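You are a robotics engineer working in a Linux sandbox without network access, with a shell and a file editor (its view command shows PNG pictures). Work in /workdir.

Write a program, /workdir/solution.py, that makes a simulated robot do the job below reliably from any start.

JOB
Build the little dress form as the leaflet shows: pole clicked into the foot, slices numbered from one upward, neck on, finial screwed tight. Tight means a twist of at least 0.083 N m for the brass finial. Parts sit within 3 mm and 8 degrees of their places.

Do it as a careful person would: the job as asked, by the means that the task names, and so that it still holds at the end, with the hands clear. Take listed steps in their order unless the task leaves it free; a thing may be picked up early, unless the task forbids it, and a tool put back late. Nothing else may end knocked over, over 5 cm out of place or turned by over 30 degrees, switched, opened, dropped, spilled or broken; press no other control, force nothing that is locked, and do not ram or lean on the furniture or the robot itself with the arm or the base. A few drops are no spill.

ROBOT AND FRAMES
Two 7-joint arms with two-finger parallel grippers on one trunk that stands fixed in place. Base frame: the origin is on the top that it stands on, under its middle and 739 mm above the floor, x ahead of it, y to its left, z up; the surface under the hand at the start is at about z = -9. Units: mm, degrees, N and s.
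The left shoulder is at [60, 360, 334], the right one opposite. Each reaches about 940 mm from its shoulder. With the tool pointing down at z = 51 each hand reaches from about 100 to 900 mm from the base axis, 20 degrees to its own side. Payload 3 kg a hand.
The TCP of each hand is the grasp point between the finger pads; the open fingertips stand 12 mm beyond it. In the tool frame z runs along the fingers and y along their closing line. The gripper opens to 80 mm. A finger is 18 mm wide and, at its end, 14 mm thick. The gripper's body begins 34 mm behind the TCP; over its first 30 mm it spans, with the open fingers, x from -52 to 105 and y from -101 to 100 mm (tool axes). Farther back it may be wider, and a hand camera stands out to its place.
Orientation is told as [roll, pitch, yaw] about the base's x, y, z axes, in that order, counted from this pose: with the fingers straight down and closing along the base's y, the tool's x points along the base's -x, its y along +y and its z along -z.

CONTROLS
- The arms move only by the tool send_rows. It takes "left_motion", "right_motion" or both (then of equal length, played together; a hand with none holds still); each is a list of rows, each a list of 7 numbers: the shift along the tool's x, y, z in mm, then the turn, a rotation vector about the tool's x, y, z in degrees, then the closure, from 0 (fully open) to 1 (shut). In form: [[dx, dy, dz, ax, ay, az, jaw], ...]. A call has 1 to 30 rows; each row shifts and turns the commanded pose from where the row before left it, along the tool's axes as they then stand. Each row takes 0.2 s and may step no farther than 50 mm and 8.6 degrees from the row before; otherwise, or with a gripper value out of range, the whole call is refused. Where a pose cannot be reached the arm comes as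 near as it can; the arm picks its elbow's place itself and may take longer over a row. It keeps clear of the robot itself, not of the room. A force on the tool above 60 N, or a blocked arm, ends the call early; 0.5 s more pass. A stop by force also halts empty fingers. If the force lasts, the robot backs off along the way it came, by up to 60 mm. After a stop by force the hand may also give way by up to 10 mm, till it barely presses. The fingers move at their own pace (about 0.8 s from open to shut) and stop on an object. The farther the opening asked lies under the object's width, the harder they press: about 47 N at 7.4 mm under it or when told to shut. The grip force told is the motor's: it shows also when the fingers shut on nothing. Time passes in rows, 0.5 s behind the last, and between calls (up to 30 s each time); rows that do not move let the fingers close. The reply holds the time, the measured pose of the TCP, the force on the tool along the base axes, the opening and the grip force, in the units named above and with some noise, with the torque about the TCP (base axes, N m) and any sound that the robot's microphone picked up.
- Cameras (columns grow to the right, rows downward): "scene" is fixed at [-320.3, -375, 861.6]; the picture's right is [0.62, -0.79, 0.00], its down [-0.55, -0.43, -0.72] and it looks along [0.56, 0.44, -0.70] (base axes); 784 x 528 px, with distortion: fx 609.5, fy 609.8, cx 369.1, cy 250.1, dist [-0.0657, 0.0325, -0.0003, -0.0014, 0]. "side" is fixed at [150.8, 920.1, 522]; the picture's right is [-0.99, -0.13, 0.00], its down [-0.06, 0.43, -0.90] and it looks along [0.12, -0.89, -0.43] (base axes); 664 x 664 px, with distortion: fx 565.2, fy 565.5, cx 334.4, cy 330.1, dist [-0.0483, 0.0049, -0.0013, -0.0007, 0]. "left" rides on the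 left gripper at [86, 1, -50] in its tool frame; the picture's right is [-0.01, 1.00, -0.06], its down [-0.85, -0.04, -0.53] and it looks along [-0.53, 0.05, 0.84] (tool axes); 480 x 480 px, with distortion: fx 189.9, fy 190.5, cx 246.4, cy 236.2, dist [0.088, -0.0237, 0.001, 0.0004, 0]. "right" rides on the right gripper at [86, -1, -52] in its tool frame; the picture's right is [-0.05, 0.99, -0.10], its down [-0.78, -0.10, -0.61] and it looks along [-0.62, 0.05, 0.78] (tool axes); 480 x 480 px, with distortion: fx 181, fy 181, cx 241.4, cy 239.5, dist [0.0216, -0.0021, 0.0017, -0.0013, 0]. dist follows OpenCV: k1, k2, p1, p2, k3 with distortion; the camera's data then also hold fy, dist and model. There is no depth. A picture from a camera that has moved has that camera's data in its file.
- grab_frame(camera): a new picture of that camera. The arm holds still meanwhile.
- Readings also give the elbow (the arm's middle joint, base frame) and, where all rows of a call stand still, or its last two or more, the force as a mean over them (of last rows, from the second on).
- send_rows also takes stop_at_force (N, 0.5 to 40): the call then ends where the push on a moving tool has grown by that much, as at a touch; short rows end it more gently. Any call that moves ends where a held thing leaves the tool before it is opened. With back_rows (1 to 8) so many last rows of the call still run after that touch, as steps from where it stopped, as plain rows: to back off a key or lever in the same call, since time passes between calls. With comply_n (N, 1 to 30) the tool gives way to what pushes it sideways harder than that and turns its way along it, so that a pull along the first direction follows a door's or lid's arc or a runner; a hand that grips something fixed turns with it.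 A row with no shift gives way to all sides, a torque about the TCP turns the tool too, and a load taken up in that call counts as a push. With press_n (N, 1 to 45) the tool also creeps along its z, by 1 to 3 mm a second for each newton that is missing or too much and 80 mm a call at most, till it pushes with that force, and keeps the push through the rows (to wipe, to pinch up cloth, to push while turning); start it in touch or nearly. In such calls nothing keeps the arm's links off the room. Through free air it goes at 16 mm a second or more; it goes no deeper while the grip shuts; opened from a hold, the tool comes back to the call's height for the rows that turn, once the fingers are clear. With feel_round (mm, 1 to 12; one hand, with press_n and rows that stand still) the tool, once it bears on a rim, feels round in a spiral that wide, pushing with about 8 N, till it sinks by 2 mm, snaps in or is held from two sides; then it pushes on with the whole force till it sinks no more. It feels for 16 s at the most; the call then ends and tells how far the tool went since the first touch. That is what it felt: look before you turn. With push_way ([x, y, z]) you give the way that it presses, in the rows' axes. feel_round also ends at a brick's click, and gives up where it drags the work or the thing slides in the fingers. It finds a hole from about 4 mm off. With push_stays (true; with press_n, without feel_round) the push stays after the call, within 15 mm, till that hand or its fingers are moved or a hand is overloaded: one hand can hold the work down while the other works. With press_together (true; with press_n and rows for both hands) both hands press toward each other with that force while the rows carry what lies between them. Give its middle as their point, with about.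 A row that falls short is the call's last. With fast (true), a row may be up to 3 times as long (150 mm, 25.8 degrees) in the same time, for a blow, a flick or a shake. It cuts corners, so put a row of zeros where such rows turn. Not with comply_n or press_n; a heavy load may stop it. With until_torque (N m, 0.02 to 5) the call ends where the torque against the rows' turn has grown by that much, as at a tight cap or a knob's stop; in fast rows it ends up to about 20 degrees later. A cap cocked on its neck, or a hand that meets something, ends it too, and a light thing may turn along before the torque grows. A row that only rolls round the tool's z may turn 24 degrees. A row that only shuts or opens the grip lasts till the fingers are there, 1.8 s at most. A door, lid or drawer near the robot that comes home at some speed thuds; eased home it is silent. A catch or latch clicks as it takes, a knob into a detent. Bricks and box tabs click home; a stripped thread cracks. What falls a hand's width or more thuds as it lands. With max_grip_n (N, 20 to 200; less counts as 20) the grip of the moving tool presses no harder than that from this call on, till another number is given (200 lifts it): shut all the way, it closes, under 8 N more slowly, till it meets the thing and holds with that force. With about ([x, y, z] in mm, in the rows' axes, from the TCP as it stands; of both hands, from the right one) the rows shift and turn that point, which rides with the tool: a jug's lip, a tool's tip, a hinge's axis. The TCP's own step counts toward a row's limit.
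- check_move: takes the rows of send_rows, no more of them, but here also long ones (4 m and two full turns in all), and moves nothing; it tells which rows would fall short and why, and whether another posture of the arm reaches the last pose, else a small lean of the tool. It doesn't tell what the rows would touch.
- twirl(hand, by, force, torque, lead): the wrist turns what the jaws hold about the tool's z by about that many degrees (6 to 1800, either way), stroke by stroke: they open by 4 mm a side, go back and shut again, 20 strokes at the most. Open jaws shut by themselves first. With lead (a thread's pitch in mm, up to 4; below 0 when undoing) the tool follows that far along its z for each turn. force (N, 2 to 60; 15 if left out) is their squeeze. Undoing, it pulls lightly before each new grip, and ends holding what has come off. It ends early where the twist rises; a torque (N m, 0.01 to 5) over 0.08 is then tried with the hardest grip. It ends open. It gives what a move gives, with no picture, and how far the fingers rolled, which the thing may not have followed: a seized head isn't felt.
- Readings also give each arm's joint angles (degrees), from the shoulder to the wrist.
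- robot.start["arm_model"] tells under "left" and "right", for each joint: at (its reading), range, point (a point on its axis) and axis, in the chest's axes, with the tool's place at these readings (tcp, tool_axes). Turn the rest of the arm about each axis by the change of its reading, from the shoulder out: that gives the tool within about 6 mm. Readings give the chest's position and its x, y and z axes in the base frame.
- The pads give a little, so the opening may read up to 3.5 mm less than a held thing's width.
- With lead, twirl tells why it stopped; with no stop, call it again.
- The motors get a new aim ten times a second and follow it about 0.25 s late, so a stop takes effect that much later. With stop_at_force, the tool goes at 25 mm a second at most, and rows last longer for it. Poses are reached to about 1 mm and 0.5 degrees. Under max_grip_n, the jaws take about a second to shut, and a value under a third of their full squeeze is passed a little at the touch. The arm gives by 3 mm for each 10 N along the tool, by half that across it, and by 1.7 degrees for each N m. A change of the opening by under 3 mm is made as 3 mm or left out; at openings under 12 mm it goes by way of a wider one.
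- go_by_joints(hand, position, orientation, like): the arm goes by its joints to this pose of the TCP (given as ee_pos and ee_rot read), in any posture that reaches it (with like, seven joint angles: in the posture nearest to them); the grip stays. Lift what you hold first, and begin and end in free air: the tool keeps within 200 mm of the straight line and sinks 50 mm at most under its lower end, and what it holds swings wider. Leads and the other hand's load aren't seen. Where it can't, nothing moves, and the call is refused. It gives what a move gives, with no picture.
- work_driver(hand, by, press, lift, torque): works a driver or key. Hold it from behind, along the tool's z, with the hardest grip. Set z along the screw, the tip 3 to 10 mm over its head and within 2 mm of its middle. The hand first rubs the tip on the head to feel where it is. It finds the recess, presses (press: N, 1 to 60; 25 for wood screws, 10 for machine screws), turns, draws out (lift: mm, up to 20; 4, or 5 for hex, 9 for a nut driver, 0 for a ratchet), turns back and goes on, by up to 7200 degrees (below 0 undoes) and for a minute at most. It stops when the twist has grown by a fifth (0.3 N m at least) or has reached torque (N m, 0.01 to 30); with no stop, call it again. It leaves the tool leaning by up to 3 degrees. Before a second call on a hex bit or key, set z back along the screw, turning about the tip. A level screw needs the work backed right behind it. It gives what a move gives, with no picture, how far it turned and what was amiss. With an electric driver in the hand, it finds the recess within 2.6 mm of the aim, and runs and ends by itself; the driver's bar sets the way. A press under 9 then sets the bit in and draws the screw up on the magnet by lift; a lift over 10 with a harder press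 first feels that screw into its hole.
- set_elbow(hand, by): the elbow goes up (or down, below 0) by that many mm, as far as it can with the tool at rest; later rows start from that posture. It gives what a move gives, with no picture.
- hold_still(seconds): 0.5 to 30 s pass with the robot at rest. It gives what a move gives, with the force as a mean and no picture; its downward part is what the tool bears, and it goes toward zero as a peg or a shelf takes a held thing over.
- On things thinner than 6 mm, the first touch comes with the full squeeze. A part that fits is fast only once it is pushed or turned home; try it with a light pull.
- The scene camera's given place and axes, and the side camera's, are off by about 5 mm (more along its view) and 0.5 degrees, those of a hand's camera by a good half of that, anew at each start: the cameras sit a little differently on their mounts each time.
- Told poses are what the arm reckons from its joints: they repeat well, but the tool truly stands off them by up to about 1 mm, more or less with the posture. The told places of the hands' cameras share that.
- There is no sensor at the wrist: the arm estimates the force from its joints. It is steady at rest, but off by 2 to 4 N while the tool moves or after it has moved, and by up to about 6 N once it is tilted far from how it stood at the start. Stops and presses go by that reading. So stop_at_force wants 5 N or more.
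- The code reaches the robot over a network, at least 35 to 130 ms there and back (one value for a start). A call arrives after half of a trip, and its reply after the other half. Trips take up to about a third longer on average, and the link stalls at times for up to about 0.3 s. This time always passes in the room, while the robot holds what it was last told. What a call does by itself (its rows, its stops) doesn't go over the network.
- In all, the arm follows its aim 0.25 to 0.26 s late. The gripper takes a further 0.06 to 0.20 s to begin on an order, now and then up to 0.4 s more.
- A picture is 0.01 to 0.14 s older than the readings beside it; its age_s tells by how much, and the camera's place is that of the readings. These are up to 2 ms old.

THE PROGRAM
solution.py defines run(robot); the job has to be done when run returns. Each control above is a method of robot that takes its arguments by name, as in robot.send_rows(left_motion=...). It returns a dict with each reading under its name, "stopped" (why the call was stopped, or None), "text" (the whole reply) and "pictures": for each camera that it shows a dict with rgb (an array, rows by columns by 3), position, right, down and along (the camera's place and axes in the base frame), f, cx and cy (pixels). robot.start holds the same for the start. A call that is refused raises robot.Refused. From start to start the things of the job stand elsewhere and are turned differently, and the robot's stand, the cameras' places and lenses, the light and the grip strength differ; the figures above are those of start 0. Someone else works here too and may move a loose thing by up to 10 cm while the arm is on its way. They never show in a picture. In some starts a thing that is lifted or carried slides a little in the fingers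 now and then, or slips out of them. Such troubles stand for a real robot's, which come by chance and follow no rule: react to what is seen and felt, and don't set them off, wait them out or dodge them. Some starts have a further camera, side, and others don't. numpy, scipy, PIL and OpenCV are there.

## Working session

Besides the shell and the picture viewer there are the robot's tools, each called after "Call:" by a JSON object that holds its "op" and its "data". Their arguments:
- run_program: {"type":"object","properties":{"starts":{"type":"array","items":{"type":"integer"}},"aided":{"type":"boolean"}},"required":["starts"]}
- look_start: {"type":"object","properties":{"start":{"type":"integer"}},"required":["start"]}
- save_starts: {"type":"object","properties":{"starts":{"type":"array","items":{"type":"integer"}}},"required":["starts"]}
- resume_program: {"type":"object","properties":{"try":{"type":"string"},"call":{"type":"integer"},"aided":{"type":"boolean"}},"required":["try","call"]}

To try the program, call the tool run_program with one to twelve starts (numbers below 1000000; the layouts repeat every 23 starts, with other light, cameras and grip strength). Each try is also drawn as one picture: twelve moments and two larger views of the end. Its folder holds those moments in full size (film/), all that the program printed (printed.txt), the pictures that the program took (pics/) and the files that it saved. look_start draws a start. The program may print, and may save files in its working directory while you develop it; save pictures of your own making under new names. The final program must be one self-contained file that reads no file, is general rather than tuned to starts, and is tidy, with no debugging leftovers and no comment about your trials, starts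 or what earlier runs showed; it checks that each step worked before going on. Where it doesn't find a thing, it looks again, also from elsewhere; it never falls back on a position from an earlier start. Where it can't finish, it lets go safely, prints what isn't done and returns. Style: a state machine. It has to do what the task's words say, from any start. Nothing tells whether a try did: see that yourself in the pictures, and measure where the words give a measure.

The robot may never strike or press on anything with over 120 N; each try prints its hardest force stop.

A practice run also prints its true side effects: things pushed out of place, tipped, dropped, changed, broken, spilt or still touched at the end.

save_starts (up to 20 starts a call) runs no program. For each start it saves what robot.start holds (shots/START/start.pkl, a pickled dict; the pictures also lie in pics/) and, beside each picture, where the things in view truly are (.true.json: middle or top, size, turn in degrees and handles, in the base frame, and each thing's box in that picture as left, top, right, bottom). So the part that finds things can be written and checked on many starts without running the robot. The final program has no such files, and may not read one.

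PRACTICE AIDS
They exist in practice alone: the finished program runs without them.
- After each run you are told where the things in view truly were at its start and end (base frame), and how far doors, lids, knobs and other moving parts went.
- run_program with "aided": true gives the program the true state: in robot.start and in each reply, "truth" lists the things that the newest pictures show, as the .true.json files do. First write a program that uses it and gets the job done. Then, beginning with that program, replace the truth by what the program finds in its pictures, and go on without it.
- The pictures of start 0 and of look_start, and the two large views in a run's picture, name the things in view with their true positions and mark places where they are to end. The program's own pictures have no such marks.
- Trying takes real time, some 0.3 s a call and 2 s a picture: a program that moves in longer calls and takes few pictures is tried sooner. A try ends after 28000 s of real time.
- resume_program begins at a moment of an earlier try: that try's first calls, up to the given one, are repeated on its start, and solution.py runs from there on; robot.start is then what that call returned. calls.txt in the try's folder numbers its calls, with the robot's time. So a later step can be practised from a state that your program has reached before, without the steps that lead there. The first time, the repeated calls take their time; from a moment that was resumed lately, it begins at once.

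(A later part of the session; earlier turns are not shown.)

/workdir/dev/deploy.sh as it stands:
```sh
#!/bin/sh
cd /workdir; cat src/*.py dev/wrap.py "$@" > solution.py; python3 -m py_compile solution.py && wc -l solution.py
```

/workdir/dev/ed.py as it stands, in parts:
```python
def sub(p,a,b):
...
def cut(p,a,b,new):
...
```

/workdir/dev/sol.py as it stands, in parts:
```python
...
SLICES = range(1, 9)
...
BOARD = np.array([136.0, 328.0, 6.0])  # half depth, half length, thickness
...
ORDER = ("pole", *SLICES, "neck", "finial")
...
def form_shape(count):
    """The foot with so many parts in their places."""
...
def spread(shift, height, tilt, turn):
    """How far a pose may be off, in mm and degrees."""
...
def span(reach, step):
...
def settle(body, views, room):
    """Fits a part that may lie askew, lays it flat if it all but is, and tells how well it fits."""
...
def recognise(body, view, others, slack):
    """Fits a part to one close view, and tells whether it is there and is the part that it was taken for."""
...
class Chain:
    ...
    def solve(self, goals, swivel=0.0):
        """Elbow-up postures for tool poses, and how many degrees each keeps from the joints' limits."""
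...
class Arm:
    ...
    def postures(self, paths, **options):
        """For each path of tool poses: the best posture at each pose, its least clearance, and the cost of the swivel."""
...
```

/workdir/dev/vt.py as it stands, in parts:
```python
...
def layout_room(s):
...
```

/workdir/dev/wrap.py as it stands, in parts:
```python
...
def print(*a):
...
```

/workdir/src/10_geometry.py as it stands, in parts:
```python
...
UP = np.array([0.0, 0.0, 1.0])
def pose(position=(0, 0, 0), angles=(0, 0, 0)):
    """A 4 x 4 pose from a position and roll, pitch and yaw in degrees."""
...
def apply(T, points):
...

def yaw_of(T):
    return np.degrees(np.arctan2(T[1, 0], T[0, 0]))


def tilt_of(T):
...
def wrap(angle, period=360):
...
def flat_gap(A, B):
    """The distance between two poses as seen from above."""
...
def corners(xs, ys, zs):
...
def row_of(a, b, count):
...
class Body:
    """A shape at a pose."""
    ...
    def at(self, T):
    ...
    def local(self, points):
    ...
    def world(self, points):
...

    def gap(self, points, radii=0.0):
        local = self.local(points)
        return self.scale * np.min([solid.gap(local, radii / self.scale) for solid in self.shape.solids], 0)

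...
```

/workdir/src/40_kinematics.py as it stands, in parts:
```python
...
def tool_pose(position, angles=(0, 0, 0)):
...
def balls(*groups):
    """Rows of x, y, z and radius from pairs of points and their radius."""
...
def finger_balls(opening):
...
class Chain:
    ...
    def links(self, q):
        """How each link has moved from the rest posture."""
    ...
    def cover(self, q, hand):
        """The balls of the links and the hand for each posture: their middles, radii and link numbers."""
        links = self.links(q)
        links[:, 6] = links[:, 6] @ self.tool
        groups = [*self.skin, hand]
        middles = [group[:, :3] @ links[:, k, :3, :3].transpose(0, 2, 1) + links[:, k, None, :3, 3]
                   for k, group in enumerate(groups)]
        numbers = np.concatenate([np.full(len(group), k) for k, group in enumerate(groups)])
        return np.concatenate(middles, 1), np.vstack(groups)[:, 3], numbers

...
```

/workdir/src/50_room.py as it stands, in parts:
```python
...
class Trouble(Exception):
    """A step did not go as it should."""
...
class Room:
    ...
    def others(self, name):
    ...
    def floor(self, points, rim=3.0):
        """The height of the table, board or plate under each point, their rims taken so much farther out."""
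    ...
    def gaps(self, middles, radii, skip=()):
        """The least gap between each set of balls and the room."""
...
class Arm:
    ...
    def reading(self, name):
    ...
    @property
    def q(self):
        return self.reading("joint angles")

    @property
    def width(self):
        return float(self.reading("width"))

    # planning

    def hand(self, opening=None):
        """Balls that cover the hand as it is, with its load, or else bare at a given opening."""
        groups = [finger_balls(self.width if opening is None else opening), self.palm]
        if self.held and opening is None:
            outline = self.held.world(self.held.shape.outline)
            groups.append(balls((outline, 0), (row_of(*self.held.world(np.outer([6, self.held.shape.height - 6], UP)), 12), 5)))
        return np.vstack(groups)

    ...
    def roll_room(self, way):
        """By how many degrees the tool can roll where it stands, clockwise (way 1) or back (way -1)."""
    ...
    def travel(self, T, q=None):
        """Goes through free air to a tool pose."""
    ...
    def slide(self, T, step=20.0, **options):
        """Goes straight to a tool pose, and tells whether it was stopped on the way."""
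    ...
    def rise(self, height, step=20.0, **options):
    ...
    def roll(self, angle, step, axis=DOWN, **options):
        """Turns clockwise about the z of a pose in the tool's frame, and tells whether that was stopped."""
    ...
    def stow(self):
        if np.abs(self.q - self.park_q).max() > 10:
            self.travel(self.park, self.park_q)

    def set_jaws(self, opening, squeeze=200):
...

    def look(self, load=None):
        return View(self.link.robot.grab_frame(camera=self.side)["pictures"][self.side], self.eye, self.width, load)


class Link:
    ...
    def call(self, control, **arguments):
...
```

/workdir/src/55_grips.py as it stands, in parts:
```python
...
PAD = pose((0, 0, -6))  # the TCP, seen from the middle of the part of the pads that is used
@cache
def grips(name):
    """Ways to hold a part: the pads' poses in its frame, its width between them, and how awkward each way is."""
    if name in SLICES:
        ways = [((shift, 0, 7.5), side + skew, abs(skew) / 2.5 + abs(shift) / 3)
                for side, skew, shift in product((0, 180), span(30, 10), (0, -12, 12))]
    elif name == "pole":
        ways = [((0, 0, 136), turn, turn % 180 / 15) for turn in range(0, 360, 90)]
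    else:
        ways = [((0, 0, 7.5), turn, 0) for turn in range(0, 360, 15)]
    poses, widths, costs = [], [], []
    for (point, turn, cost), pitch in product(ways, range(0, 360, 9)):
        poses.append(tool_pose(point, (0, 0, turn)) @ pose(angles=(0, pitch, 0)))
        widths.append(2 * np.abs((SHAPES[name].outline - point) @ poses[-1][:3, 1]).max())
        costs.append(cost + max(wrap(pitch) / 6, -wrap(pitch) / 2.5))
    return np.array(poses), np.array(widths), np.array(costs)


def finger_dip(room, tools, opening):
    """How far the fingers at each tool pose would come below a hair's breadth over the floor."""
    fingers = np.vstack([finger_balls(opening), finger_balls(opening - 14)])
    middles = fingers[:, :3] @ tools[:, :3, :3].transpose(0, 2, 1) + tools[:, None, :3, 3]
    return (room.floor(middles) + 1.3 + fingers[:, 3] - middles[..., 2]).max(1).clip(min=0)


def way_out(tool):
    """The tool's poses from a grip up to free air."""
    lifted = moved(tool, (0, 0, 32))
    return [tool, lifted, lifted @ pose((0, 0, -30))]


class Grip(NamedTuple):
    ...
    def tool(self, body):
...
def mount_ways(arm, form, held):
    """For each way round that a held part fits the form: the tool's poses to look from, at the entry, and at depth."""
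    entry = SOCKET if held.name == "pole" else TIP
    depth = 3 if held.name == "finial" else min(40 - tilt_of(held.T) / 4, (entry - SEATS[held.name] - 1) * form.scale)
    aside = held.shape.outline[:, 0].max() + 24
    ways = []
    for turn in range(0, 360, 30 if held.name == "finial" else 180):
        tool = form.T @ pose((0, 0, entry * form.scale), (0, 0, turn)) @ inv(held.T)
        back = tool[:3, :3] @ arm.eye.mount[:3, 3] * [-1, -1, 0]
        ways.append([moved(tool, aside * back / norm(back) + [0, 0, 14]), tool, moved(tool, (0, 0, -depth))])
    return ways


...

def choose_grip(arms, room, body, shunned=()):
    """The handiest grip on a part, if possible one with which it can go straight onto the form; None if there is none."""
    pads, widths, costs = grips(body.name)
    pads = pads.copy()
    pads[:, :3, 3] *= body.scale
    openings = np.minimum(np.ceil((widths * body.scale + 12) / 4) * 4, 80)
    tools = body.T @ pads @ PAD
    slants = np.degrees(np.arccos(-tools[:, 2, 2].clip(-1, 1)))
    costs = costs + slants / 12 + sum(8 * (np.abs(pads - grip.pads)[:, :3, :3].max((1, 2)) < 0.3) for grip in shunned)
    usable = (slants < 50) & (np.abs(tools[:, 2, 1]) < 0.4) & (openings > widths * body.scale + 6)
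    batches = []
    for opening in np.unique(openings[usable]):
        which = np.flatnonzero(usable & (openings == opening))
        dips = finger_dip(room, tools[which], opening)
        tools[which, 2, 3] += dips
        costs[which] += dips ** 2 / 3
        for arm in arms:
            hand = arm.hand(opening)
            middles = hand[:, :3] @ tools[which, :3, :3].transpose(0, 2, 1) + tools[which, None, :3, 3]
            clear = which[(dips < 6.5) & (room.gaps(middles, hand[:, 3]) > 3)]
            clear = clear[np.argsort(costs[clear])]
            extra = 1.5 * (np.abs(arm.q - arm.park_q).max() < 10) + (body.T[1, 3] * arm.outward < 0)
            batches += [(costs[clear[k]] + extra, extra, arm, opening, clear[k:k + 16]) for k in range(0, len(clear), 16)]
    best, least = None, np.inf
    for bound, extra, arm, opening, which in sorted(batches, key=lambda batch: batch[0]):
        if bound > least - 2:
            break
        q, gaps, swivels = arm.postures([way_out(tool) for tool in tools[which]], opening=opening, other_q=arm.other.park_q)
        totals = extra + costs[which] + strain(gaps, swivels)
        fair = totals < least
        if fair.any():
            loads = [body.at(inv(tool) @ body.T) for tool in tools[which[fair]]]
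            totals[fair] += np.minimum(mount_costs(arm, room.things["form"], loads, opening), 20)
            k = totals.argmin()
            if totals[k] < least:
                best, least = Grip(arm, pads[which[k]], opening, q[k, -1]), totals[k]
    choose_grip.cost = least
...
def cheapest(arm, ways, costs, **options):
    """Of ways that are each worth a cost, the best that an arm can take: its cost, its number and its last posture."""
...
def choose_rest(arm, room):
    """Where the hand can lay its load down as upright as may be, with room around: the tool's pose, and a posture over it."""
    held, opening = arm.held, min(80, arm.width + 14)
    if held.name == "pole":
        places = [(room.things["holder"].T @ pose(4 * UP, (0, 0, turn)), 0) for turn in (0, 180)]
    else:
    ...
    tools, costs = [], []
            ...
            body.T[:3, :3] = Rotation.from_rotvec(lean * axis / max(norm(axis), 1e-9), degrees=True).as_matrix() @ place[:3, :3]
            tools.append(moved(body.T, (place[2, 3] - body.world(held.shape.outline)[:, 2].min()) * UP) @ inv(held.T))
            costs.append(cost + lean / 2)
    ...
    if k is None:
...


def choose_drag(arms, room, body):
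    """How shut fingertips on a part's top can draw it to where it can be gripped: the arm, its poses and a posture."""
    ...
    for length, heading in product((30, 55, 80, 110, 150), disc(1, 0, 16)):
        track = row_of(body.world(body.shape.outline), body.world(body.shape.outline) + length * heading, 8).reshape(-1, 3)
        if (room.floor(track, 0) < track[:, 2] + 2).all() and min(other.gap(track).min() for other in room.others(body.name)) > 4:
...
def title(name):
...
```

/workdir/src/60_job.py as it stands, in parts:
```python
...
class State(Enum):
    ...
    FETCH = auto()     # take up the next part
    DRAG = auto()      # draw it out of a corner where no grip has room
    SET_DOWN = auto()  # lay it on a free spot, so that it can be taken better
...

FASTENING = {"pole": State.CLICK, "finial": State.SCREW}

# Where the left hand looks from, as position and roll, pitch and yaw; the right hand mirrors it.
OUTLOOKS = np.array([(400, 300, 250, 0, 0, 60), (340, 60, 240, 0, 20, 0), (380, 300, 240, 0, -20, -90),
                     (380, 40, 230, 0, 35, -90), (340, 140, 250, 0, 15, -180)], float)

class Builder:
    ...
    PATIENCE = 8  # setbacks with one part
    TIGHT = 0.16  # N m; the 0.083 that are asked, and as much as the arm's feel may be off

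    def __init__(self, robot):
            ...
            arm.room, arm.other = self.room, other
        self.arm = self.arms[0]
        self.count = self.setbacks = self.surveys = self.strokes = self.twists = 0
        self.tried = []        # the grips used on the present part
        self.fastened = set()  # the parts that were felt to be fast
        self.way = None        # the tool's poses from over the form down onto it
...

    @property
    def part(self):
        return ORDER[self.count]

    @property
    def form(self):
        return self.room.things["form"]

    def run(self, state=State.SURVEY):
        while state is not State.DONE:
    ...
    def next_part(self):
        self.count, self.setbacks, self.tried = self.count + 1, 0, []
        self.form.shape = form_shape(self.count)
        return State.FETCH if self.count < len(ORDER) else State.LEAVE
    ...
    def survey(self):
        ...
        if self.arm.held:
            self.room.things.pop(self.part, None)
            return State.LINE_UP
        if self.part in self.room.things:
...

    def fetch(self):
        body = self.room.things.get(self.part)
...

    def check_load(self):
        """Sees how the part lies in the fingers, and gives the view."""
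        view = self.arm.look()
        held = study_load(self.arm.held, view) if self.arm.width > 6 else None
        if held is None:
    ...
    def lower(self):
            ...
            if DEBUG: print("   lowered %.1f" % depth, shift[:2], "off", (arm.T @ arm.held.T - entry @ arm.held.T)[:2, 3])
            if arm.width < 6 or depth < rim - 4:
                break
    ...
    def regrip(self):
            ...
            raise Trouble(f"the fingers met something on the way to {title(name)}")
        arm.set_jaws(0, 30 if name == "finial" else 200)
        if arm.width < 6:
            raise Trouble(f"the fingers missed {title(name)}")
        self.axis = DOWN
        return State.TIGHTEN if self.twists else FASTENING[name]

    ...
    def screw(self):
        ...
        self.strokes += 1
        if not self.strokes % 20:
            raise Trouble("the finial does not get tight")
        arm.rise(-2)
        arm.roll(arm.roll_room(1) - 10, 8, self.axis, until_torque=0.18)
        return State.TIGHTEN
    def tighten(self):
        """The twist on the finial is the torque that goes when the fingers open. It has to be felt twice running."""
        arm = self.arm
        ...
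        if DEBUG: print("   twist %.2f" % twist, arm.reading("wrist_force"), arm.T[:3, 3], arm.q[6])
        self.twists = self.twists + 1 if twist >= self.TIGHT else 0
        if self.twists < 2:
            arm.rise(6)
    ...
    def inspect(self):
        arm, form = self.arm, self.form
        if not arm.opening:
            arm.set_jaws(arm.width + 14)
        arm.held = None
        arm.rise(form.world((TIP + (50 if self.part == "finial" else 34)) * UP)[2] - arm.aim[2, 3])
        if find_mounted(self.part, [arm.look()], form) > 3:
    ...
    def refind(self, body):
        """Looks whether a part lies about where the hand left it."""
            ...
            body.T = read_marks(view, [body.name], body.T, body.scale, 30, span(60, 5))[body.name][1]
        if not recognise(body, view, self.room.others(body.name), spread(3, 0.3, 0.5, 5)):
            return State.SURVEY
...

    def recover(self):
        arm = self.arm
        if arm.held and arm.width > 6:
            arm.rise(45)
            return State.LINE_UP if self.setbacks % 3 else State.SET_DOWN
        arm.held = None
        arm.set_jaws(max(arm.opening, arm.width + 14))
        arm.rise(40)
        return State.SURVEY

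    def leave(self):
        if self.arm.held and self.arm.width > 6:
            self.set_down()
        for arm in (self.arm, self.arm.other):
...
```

```bash
cd /workdir && cat dev/ed.py && python3 - <<'E'
exec(open('dev/ed.py').read())
G='src/10_geometry.py'; R='src/50_room.py'; P='src/55_grips.py'; J='src/60_job.py'; K='src/40_kinematics.py'
sub(G,'''def yaw_of(T):''','''def apply_each(poses, points):
    return points @ poses[:, :3, :3].transpose(0, 2, 1) + poses[:, None, :3, 3]


def yaw_of(T):''')
sub(G,'''    def gap(self, points, radii=0.0):''','''    @property
    def breadth(self):
        return np.ptp(self.shape.outline[:, 1]) * self.scale

    @property
    def outline(self):
        return self.world(self.shape.outline)

    def gap(self, points, radii=0.0):''')
sub(K,'''        middles = [group[:, :3] @ links[:, k, :3, :3].transpose(0, 2, 1) + links[:, k, None, :3, 3]
                   for k, group in enumerate(groups)]''','''        middles = [apply_each(links[:, k], group[:, :3]) for k, group in enumerate(groups)]''')
sub(R,'''    # planning
''','''    @property
    def gripping(self):
        return self.width > 6 and self.reading("finger_force") > 5

    # planning
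''')
sub(R,'''            outline = self.held.world(self.held.shape.outline)
            groups.append(balls((outline, 0), (row_of(*self.held.world(np.outer([6, self.held.shape.height - 6], UP)), 12), 5)))''','''            core = row_of(*self.held.world(np.outer([6, self.held.shape.height - 6], UP)), 12)
            groups.append(balls((self.held.outline, 0), (core, 5)))''')
cut(P,'@cache\ndef grips(name):','    elif name == "pole":','''@cache
def grips(name, low):
    """Ways to hold a part: the pads' poses in its frame, its width between them, and how awkward each way is."""
    if name in SLICES:
        height, skews, shifts = (2.7, span(10, 10), span(21, 3)) if low else (7.5, span(30, 10), span(12, 12))
        ways = [((shift, 0, height), side + skew, abs(skew) / 2.5 + abs(shift) / 3)
                for side, skew, shift in product((0, 180), skews, shifts)]
''')
cut(P,'def finger_dip(','def way_out(','''def finger_dip(room, tools, opening, rim=3.0):
    """How far the fingers at each tool pose would come below a hair's breadth over the floor."""
    fingers = np.vstack([finger_balls(opening), finger_balls(opening - 14)])
    middles = apply_each(tools, fingers[:, :3])
    return (room.floor(middles, rim) + 1.3 + fingers[:, 3] - middles[..., 2]).max(1).clip(min=0)


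def reaches_under(body, tools):
    """Whether at each tool pose both fingertips come lower than a slice's underside, near its middle."""
    tips = body.local(apply_each(tools, corners(span(9, 3), [-body.breadth / 2, body.breadth / 2], [12])))
    return ((tips[..., 2] < -2) & (np.abs(tips[..., 0]) < 13)).reshape(len(tools), -1, 2).any(1).all(1)


''')
sub(P,'min(40 - tilt_of(held.T) / 4, (entry','min(26 + held.T[2, 3] - tilt_of(held.T) / 4,\n                                                 (entry')
sub(P,'''def choose_grip(arms, room, body, shunned=()):
    """The handiest grip on a part, if possible one with which it can go straight onto the form; None if there is none."""
    pads, widths, costs = grips(body.name)''','''def choose_grip(arms, room, body, shunned=(), low=False):
    """The handiest grip on a part, if possible one with which it can go straight onto the form; None if there is none.

    A low grip takes a slice by its bottom edge, which needs room under it.
    """
    pads, widths, costs = grips(body.name, low)''')
sub(P,'''        dips = finger_dip(room, tools[which], opening)
        tools[which, 2, 3] += dips
        costs[which] += dips ** 2 / 3
        for arm in arms:
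            hand = arm.hand(opening)
            middles = hand[:, :3] @ tools[which, :3, :3].transpose(0, 2, 1) + tools[which, None, :3, 3]
            clear = which[(dips < 6.5) & (room.gaps(middles, hand[:, 3]) > 3)]''','''        dips = finger_dip(room, tools[which], opening, rim=5.5 if low else 3)
        tools[which, 2, 3] += dips
        costs[which] += dips ** 2 / 3
        deep = reaches_under(body, tools[which]) if low else dips < 6.5
        for arm in arms:
            hand = arm.hand(opening)
            clear = which[deep & (room.gaps(apply_each(tools[which], hand[:, :3]), hand[:, 3]) > 3)]''')
sub(P,'''def choose_drag(arms, room, body):''','''def edge_tracks(room, body):
    """Clear tracks on which a slice can be slid till half its length stands out over the board's edge, with their costs.

    Between loose fingers it follows turns on the spot, a little late, and shifts across its length.
    """
    depth, length = BOARD[:2] * room.scale - 4
    places = [pose((x, y, 0)) for x, y in product((depth, -depth), span(length - 20, 30))]
    places += [pose((x, y, 0), (0, 0, 90)) for x, y in product(span(depth - 20, 26), (length, -length))]
    start, yaw = np.r_[body.T[:2, 3], room.board[2, 3]], yaw_of(body.T)
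    for place in sorted(room.board @ places, key=lambda place: flat_gap(place, body.T))[:30]:
        end = place[:3, 3]
        first = wrap(np.degrees(np.arctan2(*(end - start)[1::-1])) - 90 - yaw, 180)
        last = wrap(yaw_of(place) - yaw - first, 180)
        last += np.clip(last, -9, 9)
        legs = np.c_[[start, start, end, end], yaw + np.cumsum([0, first, 0, last])]
        steps = np.vstack([legs[0], *[row_of(a, b, 7)[1:] for a, b in zip(legs, legs[1:])]])
        track = np.array([pose(step[:3], (0, 0, step[3])) for step in steps])
        swept = apply_each(track, body.shape.outline * body.scale)
        if all(other.gap(swept).min() > min(6, other.gap(swept[0]).min() - 1) for other in room.others(body.name)):
            yield track[::3], norm(end - start) / 20 + abs(first) / 30 + abs(last) / 15


def choose_edging(arms, room, body):
    """How a hand can slide a slice to the board's edge: its loose grip, and the slice's track; None if it cannot."""
    options = []
    for (track, cost), side, pitch in product(edge_tracks(room, body), (0, 180), (0, 15, 30, -15, -30)):
        pads = tool_pose((0, 0, 1.5 + 6 * np.cos(np.radians(pitch)) + 9 * np.sin(np.radians(abs(pitch)))), (0, pitch, side))
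        tools = track @ pads @ PAD
        options.append(([way_out(tools[-1])[-1], *tools[::-1], way_out(tools[0])[-1]],
                        cost + max(pitch / 6, -pitch / 2.5), pads, track))
    opening, least, best = body.breadth + 12, np.inf, None
    for arm in arms if options else ():
        ways, costs, pads, tracks = zip(*options)
        cost, k, q = cheapest(arm, ways, costs, opening=opening, skip=[body.name], other_q=arm.other.park_q)
        if cost < least:
            least, best = cost, (Grip(arm, pads[k], opening, q), tracks[k])
    return best


def choose_drag(arms, room, body):''')
sub(P,'body.world(held.shape.outline)','body.outline')
sub(P,'row_of(body.world(body.shape.outline), body.world(body.shape.outline) + length * heading, 8)','row_of(body.outline, body.outline + length * heading, 8)')

sub(J,'''    DRAG = auto() ''','''    EDGE = auto()      # slide it to the board's edge, where the fingers can reach lower than its underside
    DRAG = auto() ''')
sub(J,'''FASTENING = {"pole": State.CLICK, "finial": State.SCREW}
''','''FASTENING = {"pole": State.CLICK, "finial": State.SCREW}

# Slices that narrow toward their top squeeze out of a hard grip on their sides, the steepest even out of a light one.
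TAPERED, STEEPEST = (3, 7, 8), 8
''')
sub(J,'''    TIGHT = 0.16  # N m; the 0.083 that are asked, and as much as the arm's feel may be off
''','''    TIGHT, DOUBT = 0.083, 0.11  # N m: the twist that is asked, and how far one feel of it may be off
''')
sub(J,'''        self.count = self.setbacks = self.surveys = self.strokes = self.twists = 0
''','''        self.count = self.surveys = self.strokes = 0
        self.setbacks = self.slips = self.edgings = 0  # with the present part
        self.twists = []       # the twists felt on the finial since it last ran free
''')
sub(J,'''        self.count, self.setbacks, self.tried = self.count + 1, 0, []
''','''        self.count, self.tried = self.count + 1, []
        self.setbacks = self.slips = self.edgings = 0
''')
cut(J,'    def fetch(self):','    def check_load(','''    def reach(self, grip, body):
        """Brings the open fingers round a part, after a close look at it, and gives the way back up."""
        self.arm = arm = grip.arm
        arm.other.stow()
        arm.set_jaws(grip.opening)
        arm.travel(way_out(grip.tool(body))[-1], grip.q)
        if not recognise(body, arm.look(), self.room.others(body.name), spread(2, 0.3, 0.5, 3)):
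            raise Trouble(f"{title(body.name)} is not where it was")
        down, lifted, free = way_out(grip.tool(body))
        arm.slide(lifted)
        if arm.slide(down, 5, stop_at_force=7):
            self.tried.append(grip)
            if arm.T[2, 3] > down[2, 3] + 2.5:
                raise Trouble(f"the fingers met something on the way to {title(body.name)}")
            arm.rise(1.5)
        return lifted, free

    def fetch(self):
        body, low = self.room.things.get(self.part), None
        if body is None:
            return State.SURVEY
        if self.part == STEEPEST or (self.part in TAPERED and self.slips):
            low = choose_grip(self.arms, self.room, body, self.tried, low=True)
            if low is None and self.edgings < 3 and body.T[2, 3] > self.room.table + 2:
                return State.EDGE
        grip = low or choose_grip(self.arms, self.room, body, self.tried)
        if grip is None:
            return State.DRAG
        arm, (lifted, free) = grip.arm, self.reach(grip, body)
        arm.set_jaws(body.breadth - 11, 20 if self.part in TAPERED and not low else 200)
        if not arm.gripping:
            raise Trouble(f"the fingers missed {title(body.name)}")
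        self.tried.append(grip)
        arm.held = body.at(inv(arm.T) @ body.T)
        if arm.slide(lifted, 10) or arm.slide(free) or not arm.gripping:
            self.slips += 1
            raise Trouble(f"{title(body.name)} did not come up")
        self.check_load()
        return State.LINE_UP

    def edge(self):
        body = self.room.things[self.part]
        self.edgings += 1
        plan = choose_edging(self.arms, self.room, body)
        if plan is None:
            return State.FETCH
        grip, track = plan
        self.reach(grip, body)
        arm = self.arm
        arm.set_jaws(body.breadth + 3)
        for T in track[1:]:
            if arm.slide(T @ grip.pads @ PAD, 6, stop_at_force=15):
                raise Trouble(f"{title(body.name)} did not slide to the edge")
        arm.set_jaws(grip.opening)
        for T in way_out(arm.aim)[1:]:
            arm.slide(T)
        return self.refind(body.at(track[-1]))

''')
sub(J,'if self.arm.width > 6 else None','if self.arm.gripping else None')
sub(J,'''        arm = self.arm
        arm.other.stow()
        ways = mount_ways''','''        arm = self.arm
        self.room.things.pop(self.part, None)
        arm.other.stow()
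        ways = mount_ways''')
sub(J,'''            self.room.things.pop(self.part, None)
            return State.LINE_UP''','''            return State.LINE_UP''')
sub(J,'if arm.width < 6 or depth < rim - 4:','if not arm.gripping or depth < rim - 4:')
sub(J,'''        arm.set_jaws(0, 30 if name == "finial" else 200)
        if arm.width < 6:''','''        arm.set_jaws(0, 30 if name == "finial" and not self.twists else 200)
        if not arm.gripping:''')
sub(J,'''        return State.TIGHTEN if self.twists else FASTENING[name]''','''        return FASTENING[name]''')
sub(J,'''        if not self.strokes % 20:''','''        if not self.strokes % 30:''')
sub(J,'''        arm.roll(arm.roll_room(1) - 10, 8, self.axis, until_torque=0.18)''','''        if not self.twists:
            arm.roll(arm.roll_room(1) - 10, 8, self.axis, until_torque=0.18)''')
sub(J,'It has to be felt twice running.','It has to be felt more than once.')
sub(J,'''        self.twists = self.twists + 1 if twist >= self.TIGHT else 0
        if self.twists < 2:''','''        self.twists = self.twists + [twist] if twist >= self.TIGHT else []
        if len(self.twists) < 2 or np.mean(self.twists) < self.TIGHT + self.DOUBT / np.sqrt(len(self.twists)):''')
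sub(J,'if not arm.opening:','if arm.gripping:')
sub(J,'''        if not recognise(body, view, self.room.others(body.name), spread(3, 0.3, 0.5, 5)):''','''            settle(body, [view], self.room)
        if not recognise(body, view, self.room.others(body.name), spread(3, 0.3, 0.5, 5)):''')
cut(J,'    def recover(self):','    def leave(','''    def recover(self):
        arm = self.arm
        self.link.call("hold_still", seconds=1)
        if arm.held and arm.gripping:
            arm.rise(45)
            return State.LINE_UP if self.setbacks % 3 else State.SET_DOWN
        arm.held = None
        arm.set_jaws(arm.width + 16 * (arm.width < arm.opening + 3 or arm.gripping) * self.shut)
        arm.rise(40)
        body = self.room.things.get(self.part)
        return self.refind(body.at(body.T)) if body else State.SURVEY

''')
sub(J,'if self.arm.held and self.arm.width > 6:','if self.arm.held and self.arm.gripping:')
E
```

```text
def sub(p,a,b):
    s=open(p).read(); assert s.count(a)==1,(p,a,s.count(a)); open(p,'w').write(s.replace(a,b))
def cut(p,a,b,new):
    s=open(p).read(); i=s.index(a); j=s.index(b,i); open(p,'w').write(s[:i]+new+s[j:])
```

```bash
cd /workdir && python3 - <<'E'
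exec(open('dev/ed.py').read())
G='src/10_geometry.py'; R='src/50_room.py'; P='src/55_grips.py'; J='src/60_job.py'; K='src/40_kinematics.py'
sub(R,'''    def look(self, load=None):''','''    def let_go(self):
        if self.gripping:
            self.set_jaws(self.width + 14)
        self.held = None

    def look(self, load=None):''')
sub(J,'''        arm.held = None
        arm.set_jaws(arm.width + 16 * (arm.width < arm.opening + 3 or arm.gripping) * self.shut)
        arm.rise(40)
''','''        arm.let_go()
        arm.rise(40)
        arm.set_jaws(70)
''')
sub(J,'''        if arm.gripping:
            arm.set_jaws(arm.width + 14)
        arm.held = None
''','''        arm.let_go()
''')
sub(J,'''        arm.set_jaws(arm.width + 14)
        arm.held = None
''','''        arm.let_go()
''')
E
cat > dev/edges.py <<'E'
for s in map(int,sys.argv[1:]):
    link,room,L,R,T=layout_room(s); f=room.things.pop('foot'); t=time.time()
    for k in ORDER[:8]: room.things.pop(k,None)
    room.things['form']=Body('form',form_shape(8),f.T,f.scale); b=room.things[8]
    g=choose_grip((L,R),room,b,low=True); o=f"{s} tilt {T[8]['tilt']} "
    if g is None:
        p=choose_edging((L,R),room,b)
        if p is None: print(o,'NO EDGING'); continue
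        e,tr=p; o+=f"edge {e.arm.side[0]} pitch {tilt_of(e.pads):.0f} to {apply(inv(room.board),tr[-1][:3,3]).round()[:2]} d {flat_gap(tr[0],tr[-1]):.0f} turns {wrap(yaw_of(tr[2])-yaw_of(tr[0])):.0f} {wrap(yaw_of(tr[-1])-yaw_of(tr[2])):.0f} | "
        b.T=tr[-1]@pose(angles=(0,0,-np.clip(wrap(yaw_of(tr[-1])-yaw_of(tr[2]))/2,-9,9))); g=choose_grip((L,R),room,b,low=True)
    print(o,g and f"low {g.arm.side[0]} c {choose_grip.cost:.0f} pitch {tilt_of(g.pads):.0f} shift {g.pads[0,3]:.0f}",'%.0fs'%(time.time()-t))
E
./py $(seq 0 22) < dev/edges.py
```

```text
0 tilt 0 edge l pitch 15 to [-132. -180.] d 75 turns -58 -39 |  low l c 12 pitch 0 shift -18 5s
1 tilt 0  NO EDGING
2 tilt 5  low r c 7 pitch 9 shift 0 1s
3 tilt 0 edge r pitch 0 to [ 141. -300.] d 11 turns 8 17 |  low r c 8 pitch 0 shift 19 3s
4 tilt 8 edge l pitch 0 to [  52. -322.] d 30 turns 20 26 |  low r c 9 pitch 0 shift -18 2s
5 tilt 0 edge r pitch 0 to [ 132. -240.] d 38 turns 42 22 |  low r c 9 pitch 0 shift 18 2s
6 tilt 0 edge l pitch 0 to [ 132. -270.] d 7 turns -5 -20 |  low r c 9 pitch 0 shift -18 3s
7 tilt 7  low r c 7 pitch 0 shift 16 1s
8 tilt 0 edge r pitch 0 to [ 131. -270.] d 21 turns 15 -22 |  low r c 9 pitch 0 shift -18 3s
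9 tilt 6  low r c 5 pitch 0 shift 6 1s
10 tilt 0 edge l pitch 0 to [-133. -210.] d 163 turns -8 69 |  low l c 10 pitch 0 shift -18 2s
11 tilt 0 edge l pitch 0 to [-141. -180.] d 79 turns -11 -37 |  low l c 9 pitch 0 shift -19 3s
12 tilt 0 edge r pitch 0 to [ 137. -300.] d 19 turns -2 52 |  low r c 9 pitch 0 shift -19 2s
13 tilt 0 edge l pitch 0 to [ 141. -300.] d 22 turns 85 22 |  low r c 8 pitch 0 shift -19 2s
14 tilt 0 edge l pitch 0 to [ 135. -300.] d 66 turns 34 -27 |  low r c 9 pitch 0 shift -18 3s
15 tilt 0 edge r pitch 0 to [  52. -335.] d 69 turns 28 -42 |  low r c 9 pitch 0 shift 19 3s
16 tilt 6 edge r pitch 30 to [  78. -322.] d 59 turns 54 -29 |  low r c 11 pitch 9 shift -18 3s
17 tilt 0 edge l pitch 0 to [  26. -327.] d 101 turns 0 -76 |  low r c 9 pitch 0 shift -18 2s
18 tilt 0 edge l pitch 0 to [ 139. -300.] d 69 turns 75 -43 |  low r c 8 pitch 0 shift 19 2s
19 tilt 0 edge r pitch 15 to [  -0. -341.] d 34 turns -89 -4 |  low r c 11 pitch 9 shift -19 3s
20 tilt 0 edge l pitch 0 to [-133. -180.] d 95 turns 33 -45 |  low l c 10 pitch 0 shift 18 3s
21 tilt 0  low r c 8 pitch 0 shift -16 1s
22 tilt 0 edge l pitch 0 to [ 136. -300.] d 43 turns 21 -62 |  low r c 9 pitch 0 shift 18 2s
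```

```bash
cd /workdir && ./py <<'E'
link,room,L,R,T=layout_room(1); f=room.things.pop('foot')
for k in ORDER[:8]: room.things.pop(k,None)
room.things['form']=Body('form',form_shape(8),f.T,f.scale); b=room.things[8]
for k,o in room.things.items(): print(k,apply(inv(room.board),o.T[:3,3]).round(),o.gap(b.outline).min().round(1))
print(len(list(edge_tracks(room,b))))
for s in range(23):
    link,room,L,R,T=layout_room(s); b=room.things[8]
    print(s,[(k,float(room.things[k].gap(b.outline).min().round())) for k in('neck','finial','leaflet','foot','holder') if k in room.things and room.things[k].gap(b.outline).min()<40],end='; ')
E
```

```text
8 [ 109. -257.    0.] 0.0
neck [ 73. 286.   0.] 480.0
finial [-143.  299.    0.] 551.4
holder [  94. -108.    0.] 73.5
leaflet [258. -97.  -6.] 28.3
shirt [-34. 521.  -6.] 623.8
form [-43. -10.   0.] 189.3
17
0 []; 1 [('leaflet', 28.0)]; 2 []; 3 []; 4 []; 5 []; 6 [('leaflet', 32.0)]; 7 []; 8 [('leaflet', 37.0)]; 9 []; 10 [('foot', 20.0), ('holder', 35.0)]; 11 []; 12 []; 13 []; 14 [('leaflet', 28.0)]; 15 []; 16 []; 17 []; 18 []; 19 []; 20 []; 21 []; 22 []; 
```

```bash
cd /workdir && ./py <<'E'
link,room,L,R,T=layout_room(1); f=room.things.pop('foot')
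for k in ORDER[:8]: room.things.pop(k,None)
room.things['form']=Body('form',form_shape(8),f.T,f.scale); b=room.things[8]
for track,c in list(edge_tracks(room,b))[:5]:
    print(apply(inv(room.board),track[-1][:3,3]).round(),[round(yaw_of(t)) for t in track[::2]])
    for arm in (L,R):
      for side in (0,180):
        tools=track@tool_pose((0,0,7.5),(0,0,side))@PAD
        q,g,c=arm.postures([tools],opening=60,skip=[8],other_q=arm.other.park_q)
        print('   ',arm.side,side,g,why(arm,q[0],60) if g[0]>-90 else arm.chain.solve(tools)[0][:,6].round())
E
```

```text
[ 104. -344.    0.] [93, 180, 180, 84]
    left 0 [-99.] [-209. -165. -122. -120. -119. -167. -215.]
    left 180 [-99.] [-29.  15.  58.  60.  61.  13. -35.]
    right 0 [-12.86] [(-13, 'leaflet', 6, [578.0, -334.0, 67.0]), (-7, 8, 6, [493.0, -330.0, 14.0])]
    right 180 [-6.6] [(-7, 8, 6, [479.0, -340.0, 15.0]), (-7, 'leaflet', 6, [576.0, -315.0, 62.0])]
[  78. -344.    0.] [93, 163, 163, 84]
    left 0 [-99.] [-209. -174. -138. -136. -134. -174. -213.]
    left 180 [-99.] [-29.   6.  42.  44.  46.   6. -33.]
    right 0 [-7.37] [(-7, 8, 6, [492.0, -335.0, 14.0]), (-7, 'leaflet', 6, [573.0, -360.0, 67.0])]
    right 180 [-6.6] [(-7, 8, 6, [475.0, -340.0, 15.0]), (-7, 'leaflet', 6, [576.0, -315.0, 62.0])]
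[  52. -344.    0.] [93, 150, 150, 84]
    left 0 [-99.] [-209. -180. -152. -149. -146. -179. -212.]
    left 180 [-99.] [-29.  -0.  28.  31.  34.   1. -32.]
    right 0 [-6.6] [(-7, 8, 6, [487.0, -341.0, 14.0]), (-7, 'leaflet', 6, [577.0, -333.0, 61.0])]
    right 180 [-6.6] [(-7, 8, 6, [475.0, -334.0, 15.0]), (-7, 'leaflet', 6, [576.0, -315.0, 62.0])]
[  26. -344.    0.] [93, 139, 139, 84]
    left 0 [-99.] [-209. -186. -162. -159. -155. -182. -210.]
    left 180 [-99.] [-29.  -6.  18.  21.  25.  -2. -30.]
    right 0 [-6.6] [(-7, 8, 6, [480.0, -347.0, 14.0]), (-7, 'leaflet', 6, [577.0, -333.0, 61.0])]
    right 180 [-6.6] [(-7, 8, 6, [474.0, -343.0, 15.0]), (-7, 'leaflet', 6, [576.0, -315.0, 62.0])]
[   0. -344.    0.] [93, 131, 131, 84]
    left 0 [-99.] [-209. -189. -170. -165. -161. -185. -208.]
    left 180 [-99.] [-29.  -9.  10.  15.  19.  -5. -28.]
    right 0 [-6.6] [(-7, 'leaflet', 6, [577.0, -333.0, 61.0]), (-5, 8, 6, [470.0, -352.0, 7.0])]
    right 180 [-6.6] [(-7, 'leaflet', 6, [576.0, -315.0, 62.0]), (-6, 8, 6, [470.0, -352.0, 8.0])]
```

```bash
cd /workdir && python3 - <<'E'
exec(open('dev/ed.py').read())
G='src/10_geometry.py'; R='src/50_room.py'; P='src/55_grips.py'; J='src/60_job.py'; K='src/40_kinematics.py'
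cut(P,'def choose_edging(','def choose_drag(','''def choose_edging(arms, room, body):
    """How a hand can slide a slice to the board's edge: its loose grip, its poses and the slice's last; None if it cannot."""
    best, least = None, np.inf
    for skew in (0, 25, -25):
        askew, opening, options = pose(angles=(0, 0, skew)), body.breadth + 12 + abs(skew) / 2, []
        tracks = edge_tracks(room, body.at(body.T @ askew))
        for (track, cost), side, pitch in product(tracks, (0, 180), (0, 15, 30, -15, -30)):
            height = 1.5 + 6 * np.cos(np.radians(pitch)) + 9 * np.sin(np.radians(abs(pitch)))
            pads = tool_pose(height * UP, (0, 0, side)) @ pose(angles=(0, pitch, 0))
            tools = track @ pads @ PAD
            options.append(([way_out(tools[-1])[-1], *tools[::-1], way_out(tools[0])[-1]],
                            cost + max(pitch / 6, -pitch / 2.5) + abs(skew) / 5, pads, track))
        for arm in arms if options else ():
            ways, costs, pads, tracks = zip(*options)
            cost, k, q = cheapest(arm, ways, costs, opening=opening, skip=[body.name], other_q=arm.other.park_q)
            if cost + arm.reluctance(body) < least:
                least = cost + arm.reluctance(body)
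                best = Grip(arm, askew @ pads[k], opening, q), tracks[k] @ pads[k] @ PAD, tracks[k][-1]
        if least < 15:
            break
    return best


''')
sub(P,'''            extra = 1.5 * (np.abs(arm.q - arm.park_q).max() < 10) + (body.T[1, 3] * arm.outward < 0)
            batches += [(costs[clear[k]] + extra, extra, arm, opening, clear[k:k + 16]) for k in range(0, len(clear), 16)]''','''            batches += [(costs[clear[k]] + arm.reluctance(body), arm, opening, clear[k:k + 16]) for k in range(0, len(clear), 16)]''')
sub(P,'for bound, extra, arm, opening, which in','for bound, arm, opening, which in')
sub(P,'totals = extra + costs[which]','totals = arm.reluctance(body) + costs[which]')
sub(R,'''    # planning

''','''    @property
    def stowed(self):
        return np.abs(self.q - self.park_q).max() < 10

    # planning

    def reluctance(self, body):
        """What it costs to use this arm rather than the other one."""
        return 1.5 * self.stowed + (body.T[1, 3] * self.outward < 0)

''')
sub(R,'if np.abs(self.q - self.park_q).max() > 10:','if not self.stowed:')
sub(J,'''        grip, track = plan
''','''        grip, tools, end = plan
''')
sub(J,'''        for T in track[1:]:
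            if arm.slide(T @ grip.pads @ PAD, 6, stop_at_force=15):''','''        for T in tools[1:]:
            if arm.slide(T, 5, stop_at_force=15):''')
sub(J,'body.at(track[-1])','body.at(end)')
E
./py 1 16 < dev/edges.py; dev/deploy.sh
```

```text
1919 solution.pyTraceback (most recent call last):
  File "/tmp/t_3735.py", line 12, in <module>
    e,tr=p; o+=f"edge {e.arm.side[0]} pitch {tilt_of(e.pads):.0f} to {apply(inv(room.board),tr[-1][:3,3]).round()[:2]} d {flat_gap(tr[0],tr[-1]):.0f} turns {wrap(yaw_of(tr[2])-yaw_of(tr[0])):.0f} {wrap(yaw_of(tr[-1])-yaw_of(tr[2])):.0f} | "
    ^^^^
ValueError: too many values to unpack (expected 2)
```

Call:
{"op": "run_program", "data": {"starts": [2,4,5,19], "aided": true}}

```text
start 2: the program ran to its end; ended at 587 s after 356 calls; force stops 0; side effects: none; picture: runs/030_start2/film.png
truly, at the start (base frame, mm): iron foot middle [395.0, -51.0, 26.0], turned -1.0 degrees; number one slice middle [218.0, -55.0, 7.0], turned 89.0 degrees; number two slice middle [348.0, -250.0, 7.0], turned 47.0 degrees; number three slice middle [245.0, 48.0, 7.0], turned -88.0 degrees; number four slice middle [372.0, 233.0, 7.0], turned -45.0 degrees; number five slice middle [445.0, 140.0, 7.0], turned -41.0 degrees; number six slice middle [365.0, 68.0, 7.0], turned 138.0 degrees; number seven slice middle [219.0, -235.0, 7.0], turned -5.0 degrees; number eight slice middle [337.0, -414.0, 4.0], turned -107.0 degrees; wooden neck middle [439.0, 258.0, 8.0], turned 28.0 degrees; flat pole middle [423.0, -167.0, 86.0], turned -88.0 degrees; brass finial middle [479.0, 221.0, 13.0], turned 104.0 degrees; leaflet middle [615.0, -129.0, 126.0], turned -98.0 degrees; orange t-shirt middle [359.0, 440.0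, 24.0], its own corners (two of the hem, then the upper outer ends) [[370.0, 405.0, 0.0], [375.0, 431.0, -5.0], [448.0, 491.0, -5.0], [256.0, 418.0, -5.0]], the middle of its top edge [344.0, 484.0, -5.0], 21% lying open; blue work board middle [341.0, -60.0, 8.0], turned -93.0 degrees
truly, at the end (base frame, mm): iron foot middle [396.0, -51.0, 26.0], turned -1.0 degrees; number one slice middle [396.0, -51.0, 61.0], turned -2.0 degrees; number two slice middle [396.0, -52.0, 75.0], turned 0.0 degrees; number three slice middle [396.0, -51.0, 90.0], turned 179.0 degrees; number four slice middle [397.0, -51.0, 105.0], turned 0.0 degrees; number five slice middle [396.0, -51.0, 120.0], turned 0.0 degrees; number six slice middle [396.0, -51.0, 135.0], turned 178.0 degrees; number seven slice middle [396.0, -52.0, 150.0], turned -1.0 degrees; number eight slice middle [396.0, -51.0, 164.0], turned -1.0 degrees; wooden neck middle [397.0, -51.0, 180.0], turned -1.0 degrees; flat pole middle [396.0, -51.0, 116.0], turned -1.0 degrees; brass finial middle [396.0, -51.0, 204.0], turned -77.0 degrees
The dress form is built.

start 4: the program ran to its end; ended at 473 s after 297 calls; force stops 0; side effects: none; picture: runs/030_start4/film.png
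truly, at the start (base frame, mm): iron foot middle [334.0, 4.0, 29.0], turned -179.0 degrees; number one slice middle [432.0, -175.0, 9.0], turned -126.0 degrees; number two slice middle [226.0, 159.0, 8.0], turned -115.0 degrees; number three slice middle [453.0, -27.0, 9.0], turned 0.0 degrees; number four slice middle [370.0, 208.0, 9.0], turned -149.0 degrees; number five slice middle [472.0, 140.0, 9.0], turned 155.0 degrees; number six slice middle [244.0, -215.0, 9.0], turned 46.0 degrees; number seven slice middle [261.0, -89.0, 9.0], turned 80.0 degrees; number eight slice middle [415.0, -340.0, 9.0], turned 48.0 degrees; wooden neck middle [290.0, 296.0, 10.0], turned 41.0 degrees; flat pole middle [445.0, -113.0, 89.0], turned 85.0 degrees; brass finial middle [247.0, 325.0, 14.0], turned -128.0 degrees; leaflet middle [638.0, -47.0, 129.0], turned -94.0 degrees; blue work board middle [364.0, -4.0, 11.0], turned -95.0 degrees; orange t-shirt middle [374.0, 519.0, 27.0], its own corners (two of the hem, then the upper outer ends) [[384.0, 483.0, 3.0], [390.0, 510.0, -2.0], [463.0, 569.0, -3.0], [270.0, 499.0, -2.0]], the middle of its top edge [359.0, 563.0, -2.0], 21% lying open
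truly, at the end (base frame, mm): iron foot middle [334.0, 4.0, 29.0], turned -179.0 degrees; number one slice middle [334.0, 4.0, 63.0], turned -178.0 degrees; number two slice middle [334.0, 4.0, 78.0], turned -179.0 degrees; number three slice middle [334.0, 5.0, 93.0], turned 0.0 degrees; number four slice middle [334.0, 4.0, 108.0], turned -179.0 degrees; number five slice middle [334.0, 4.0, 123.0], turned -177.0 degrees; number six slice middle [334.0, 4.0, 138.0], turned 1.0 degrees; number seven slice middle [334.0, 4.0, 153.0], turned -3.0 degrees; number eight slice middle [380.0, -384.0, 4.0], turned 40.0 degrees; wooden neck middle [290.0, 296.0, 10.0], turned 41.0 degrees; flat pole middle [334.0, 4.0, 119.0], turned -180.0 degrees; brass finial middle [247.0, 325.0, 14.0], turned -128.0 degrees
FETCH: slice 8 is not where it was
FETCH: slice 8 did not come up
FETCH: slice 8 did not come up
FETCH: slice 8 did not come up
FETCH: slice 8 did not come up
FETCH: slice 8 did not come up
FETCH: slice 8 did not come up
FETCH: slice 8 did not come up
FETCH: slice 8 did not come up
Not done: slice 8, the neck, the finial

start 5: the program ran to its end; ended at 690 s after 424 calls; force stops 0; side effects: none; picture: runs/030_start5/film.png
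truly, at the start (base frame, mm): iron foot middle [307.0, 14.0, 25.0], turned -3.0 degrees; number one slice middle [318.0, -149.0, 5.0], turned 116.0 degrees; number two slice middle [219.0, 213.0, 4.0], turned -68.0 degrees; number three slice middle [188.0, -55.0, 5.0], turned 86.0 degrees; number four slice middle [444.0, 29.0, 5.0], turned 82.0 degrees; number five slice middle [360.0, 224.0, 5.0], turned 136.0 degrees; number six slice middle [215.0, -251.0, 5.0], turned 22.0 degrees; number seven slice middle [393.0, 142.0, 5.0], turned -112.0 degrees; number eight slice middle [418.0, -277.0, 5.0], turned -64.0 degrees; wooden neck middle [312.0, 322.0, 6.0], turned -63.0 degrees; flat pole middle [411.0, -100.0, 85.0], turned 81.0 degrees; brass finial middle [447.0, 311.0, 12.0], turned 13.0 degrees; leaflet middle [601.0, -25.0, 125.0], turned -99.0 degrees; blue work board middle [339.0, 16.0, 7.0], turned -99.0 degrees
truly, at the end (base frame, mm): iron foot middle [307.0, 15.0, 25.0], turned -4.0 degrees; number one slice middle [307.0, 15.0, 60.0], turned 173.0 degrees; number two slice middle [307.0, 16.0, 75.0], turned 175.0 degrees; number three slice middle [307.0, 15.0, 90.0], turned -5.0 degrees; number four slice middle [307.0, 16.0, 104.0], turned -5.0 degrees; number five slice middle [307.0, 15.0, 119.0], turned 176.0 degrees; number six slice middle [307.0, 16.0, 134.0], turned -4.0 degrees; number seven slice middle [307.0, 15.0, 149.0], turned 177.0 degrees; number eight slice middle [307.0, 15.0, 164.0], turned -5.0 degrees; wooden neck middle [307.0, 15.0, 180.0], turned -5.0 degrees; flat pole middle [307.0, 15.0, 115.0], turned 175.0 degrees; brass finial middle [307.0, 15.0, 205.0], turned -177.0 degrees
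LINE_UP: the left arm was stopped on its way
The dress form is built.

start 19: the program ran to its end; ended at 642 s after 401 calls; force stops 0; side effects: none; picture: runs/030_start19/film.png
truly, at the start (base frame, mm): iron foot middle [298.0, -140.0, 31.0], turned -113.0 degrees; number one slice middle [431.0, -440.0, 10.0], turned -10.0 degrees; number two slice middle [358.0, 3.0, 10.0], turned 115.0 degrees; number three slice middle [137.0, -158.0, 5.0], turned 89.0 degrees; number four slice middle [450.0, -61.0, 10.0], turned 11.0 degrees; number five slice middle [220.0, 98.0, 10.0], turned -72.0 degrees; number six slice middle [207.0, -40.0, 10.0], turned -25.0 degrees; number seven slice middle [356.0, -344.0, 10.0], turned 76.0 degrees; number eight slice middle [272.0, -494.0, 10.0], turned 177.0 degrees; wooden neck middle [259.0, 140.0, 11.0], turned 29.0 degrees; flat pole middle [415.0, -270.0, 94.0], turned 86.0 degrees; brass finial middle [386.0, 181.0, 17.0], turned 45.0 degrees; leaflet middle [594.0, -174.0, 129.0], turned -94.0 degrees; blue work board middle [330.0, -155.0, 12.0], turned -94.0 degrees; orange t-shirt middle [335.0, 367.0, 27.0], its own corners (two of the hem, then the upper outer ends) [[346.0, 332.0, 3.0], [351.0, 358.0, -2.0], [424.0, 418.0, -2.0], [232.0, 346.0, -2.0]], the middle of its top edge [320.0, 412.0, -2.0], 21% lying open
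truly, at the end (base frame, mm): iron foot middle [299.0, -140.0, 31.0], turned -114.0 degrees; number one slice middle [298.0, -140.0, 68.0], turned -115.0 degrees; number two slice middle [299.0, -140.0, 83.0], turned 66.0 degrees; number three slice middle [298.0, -140.0, 99.0], turned -114.0 degrees; number four slice middle [299.0, -140.0, 115.0], turned 64.0 degrees; number five slice middle [298.0, -140.0, 130.0], turned -115.0 degrees; number six slice middle [298.0, -140.0, 146.0], turned 65.0 degrees; number seven slice middle [299.0, -141.0, 162.0], turned 65.0 degrees; number eight slice middle [298.0, -140.0, 178.0], turned 65.0 degrees; wooden neck middle [299.0, -140.0, 194.0], turned 66.0 degrees; flat pole middle [299.0, -140.0, 126.0], turned 66.0 degrees; brass finial middle [299.0, -140.0, 220.0], turned 61.0 degrees; leaflet middle [594.0, -174.0, 129.0], turned -94.0 degrees; orange t-shirt middle [335.0, 367.0, 27.0], its own corners (two of the hem, then the upper outer ends) [[346.0, 332.0, 3.0], [351.0, 358.0, -2.0], [424.0, 418.0, -2.0], [232.0, 346.0, -2.0]], the middle of its top edge [320.0, 412.0, -2.0], 21% lying open
FETCH: slice 4 is not where it was
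LOWER: slice 8 did not go onto the form
The dress form is built.
```

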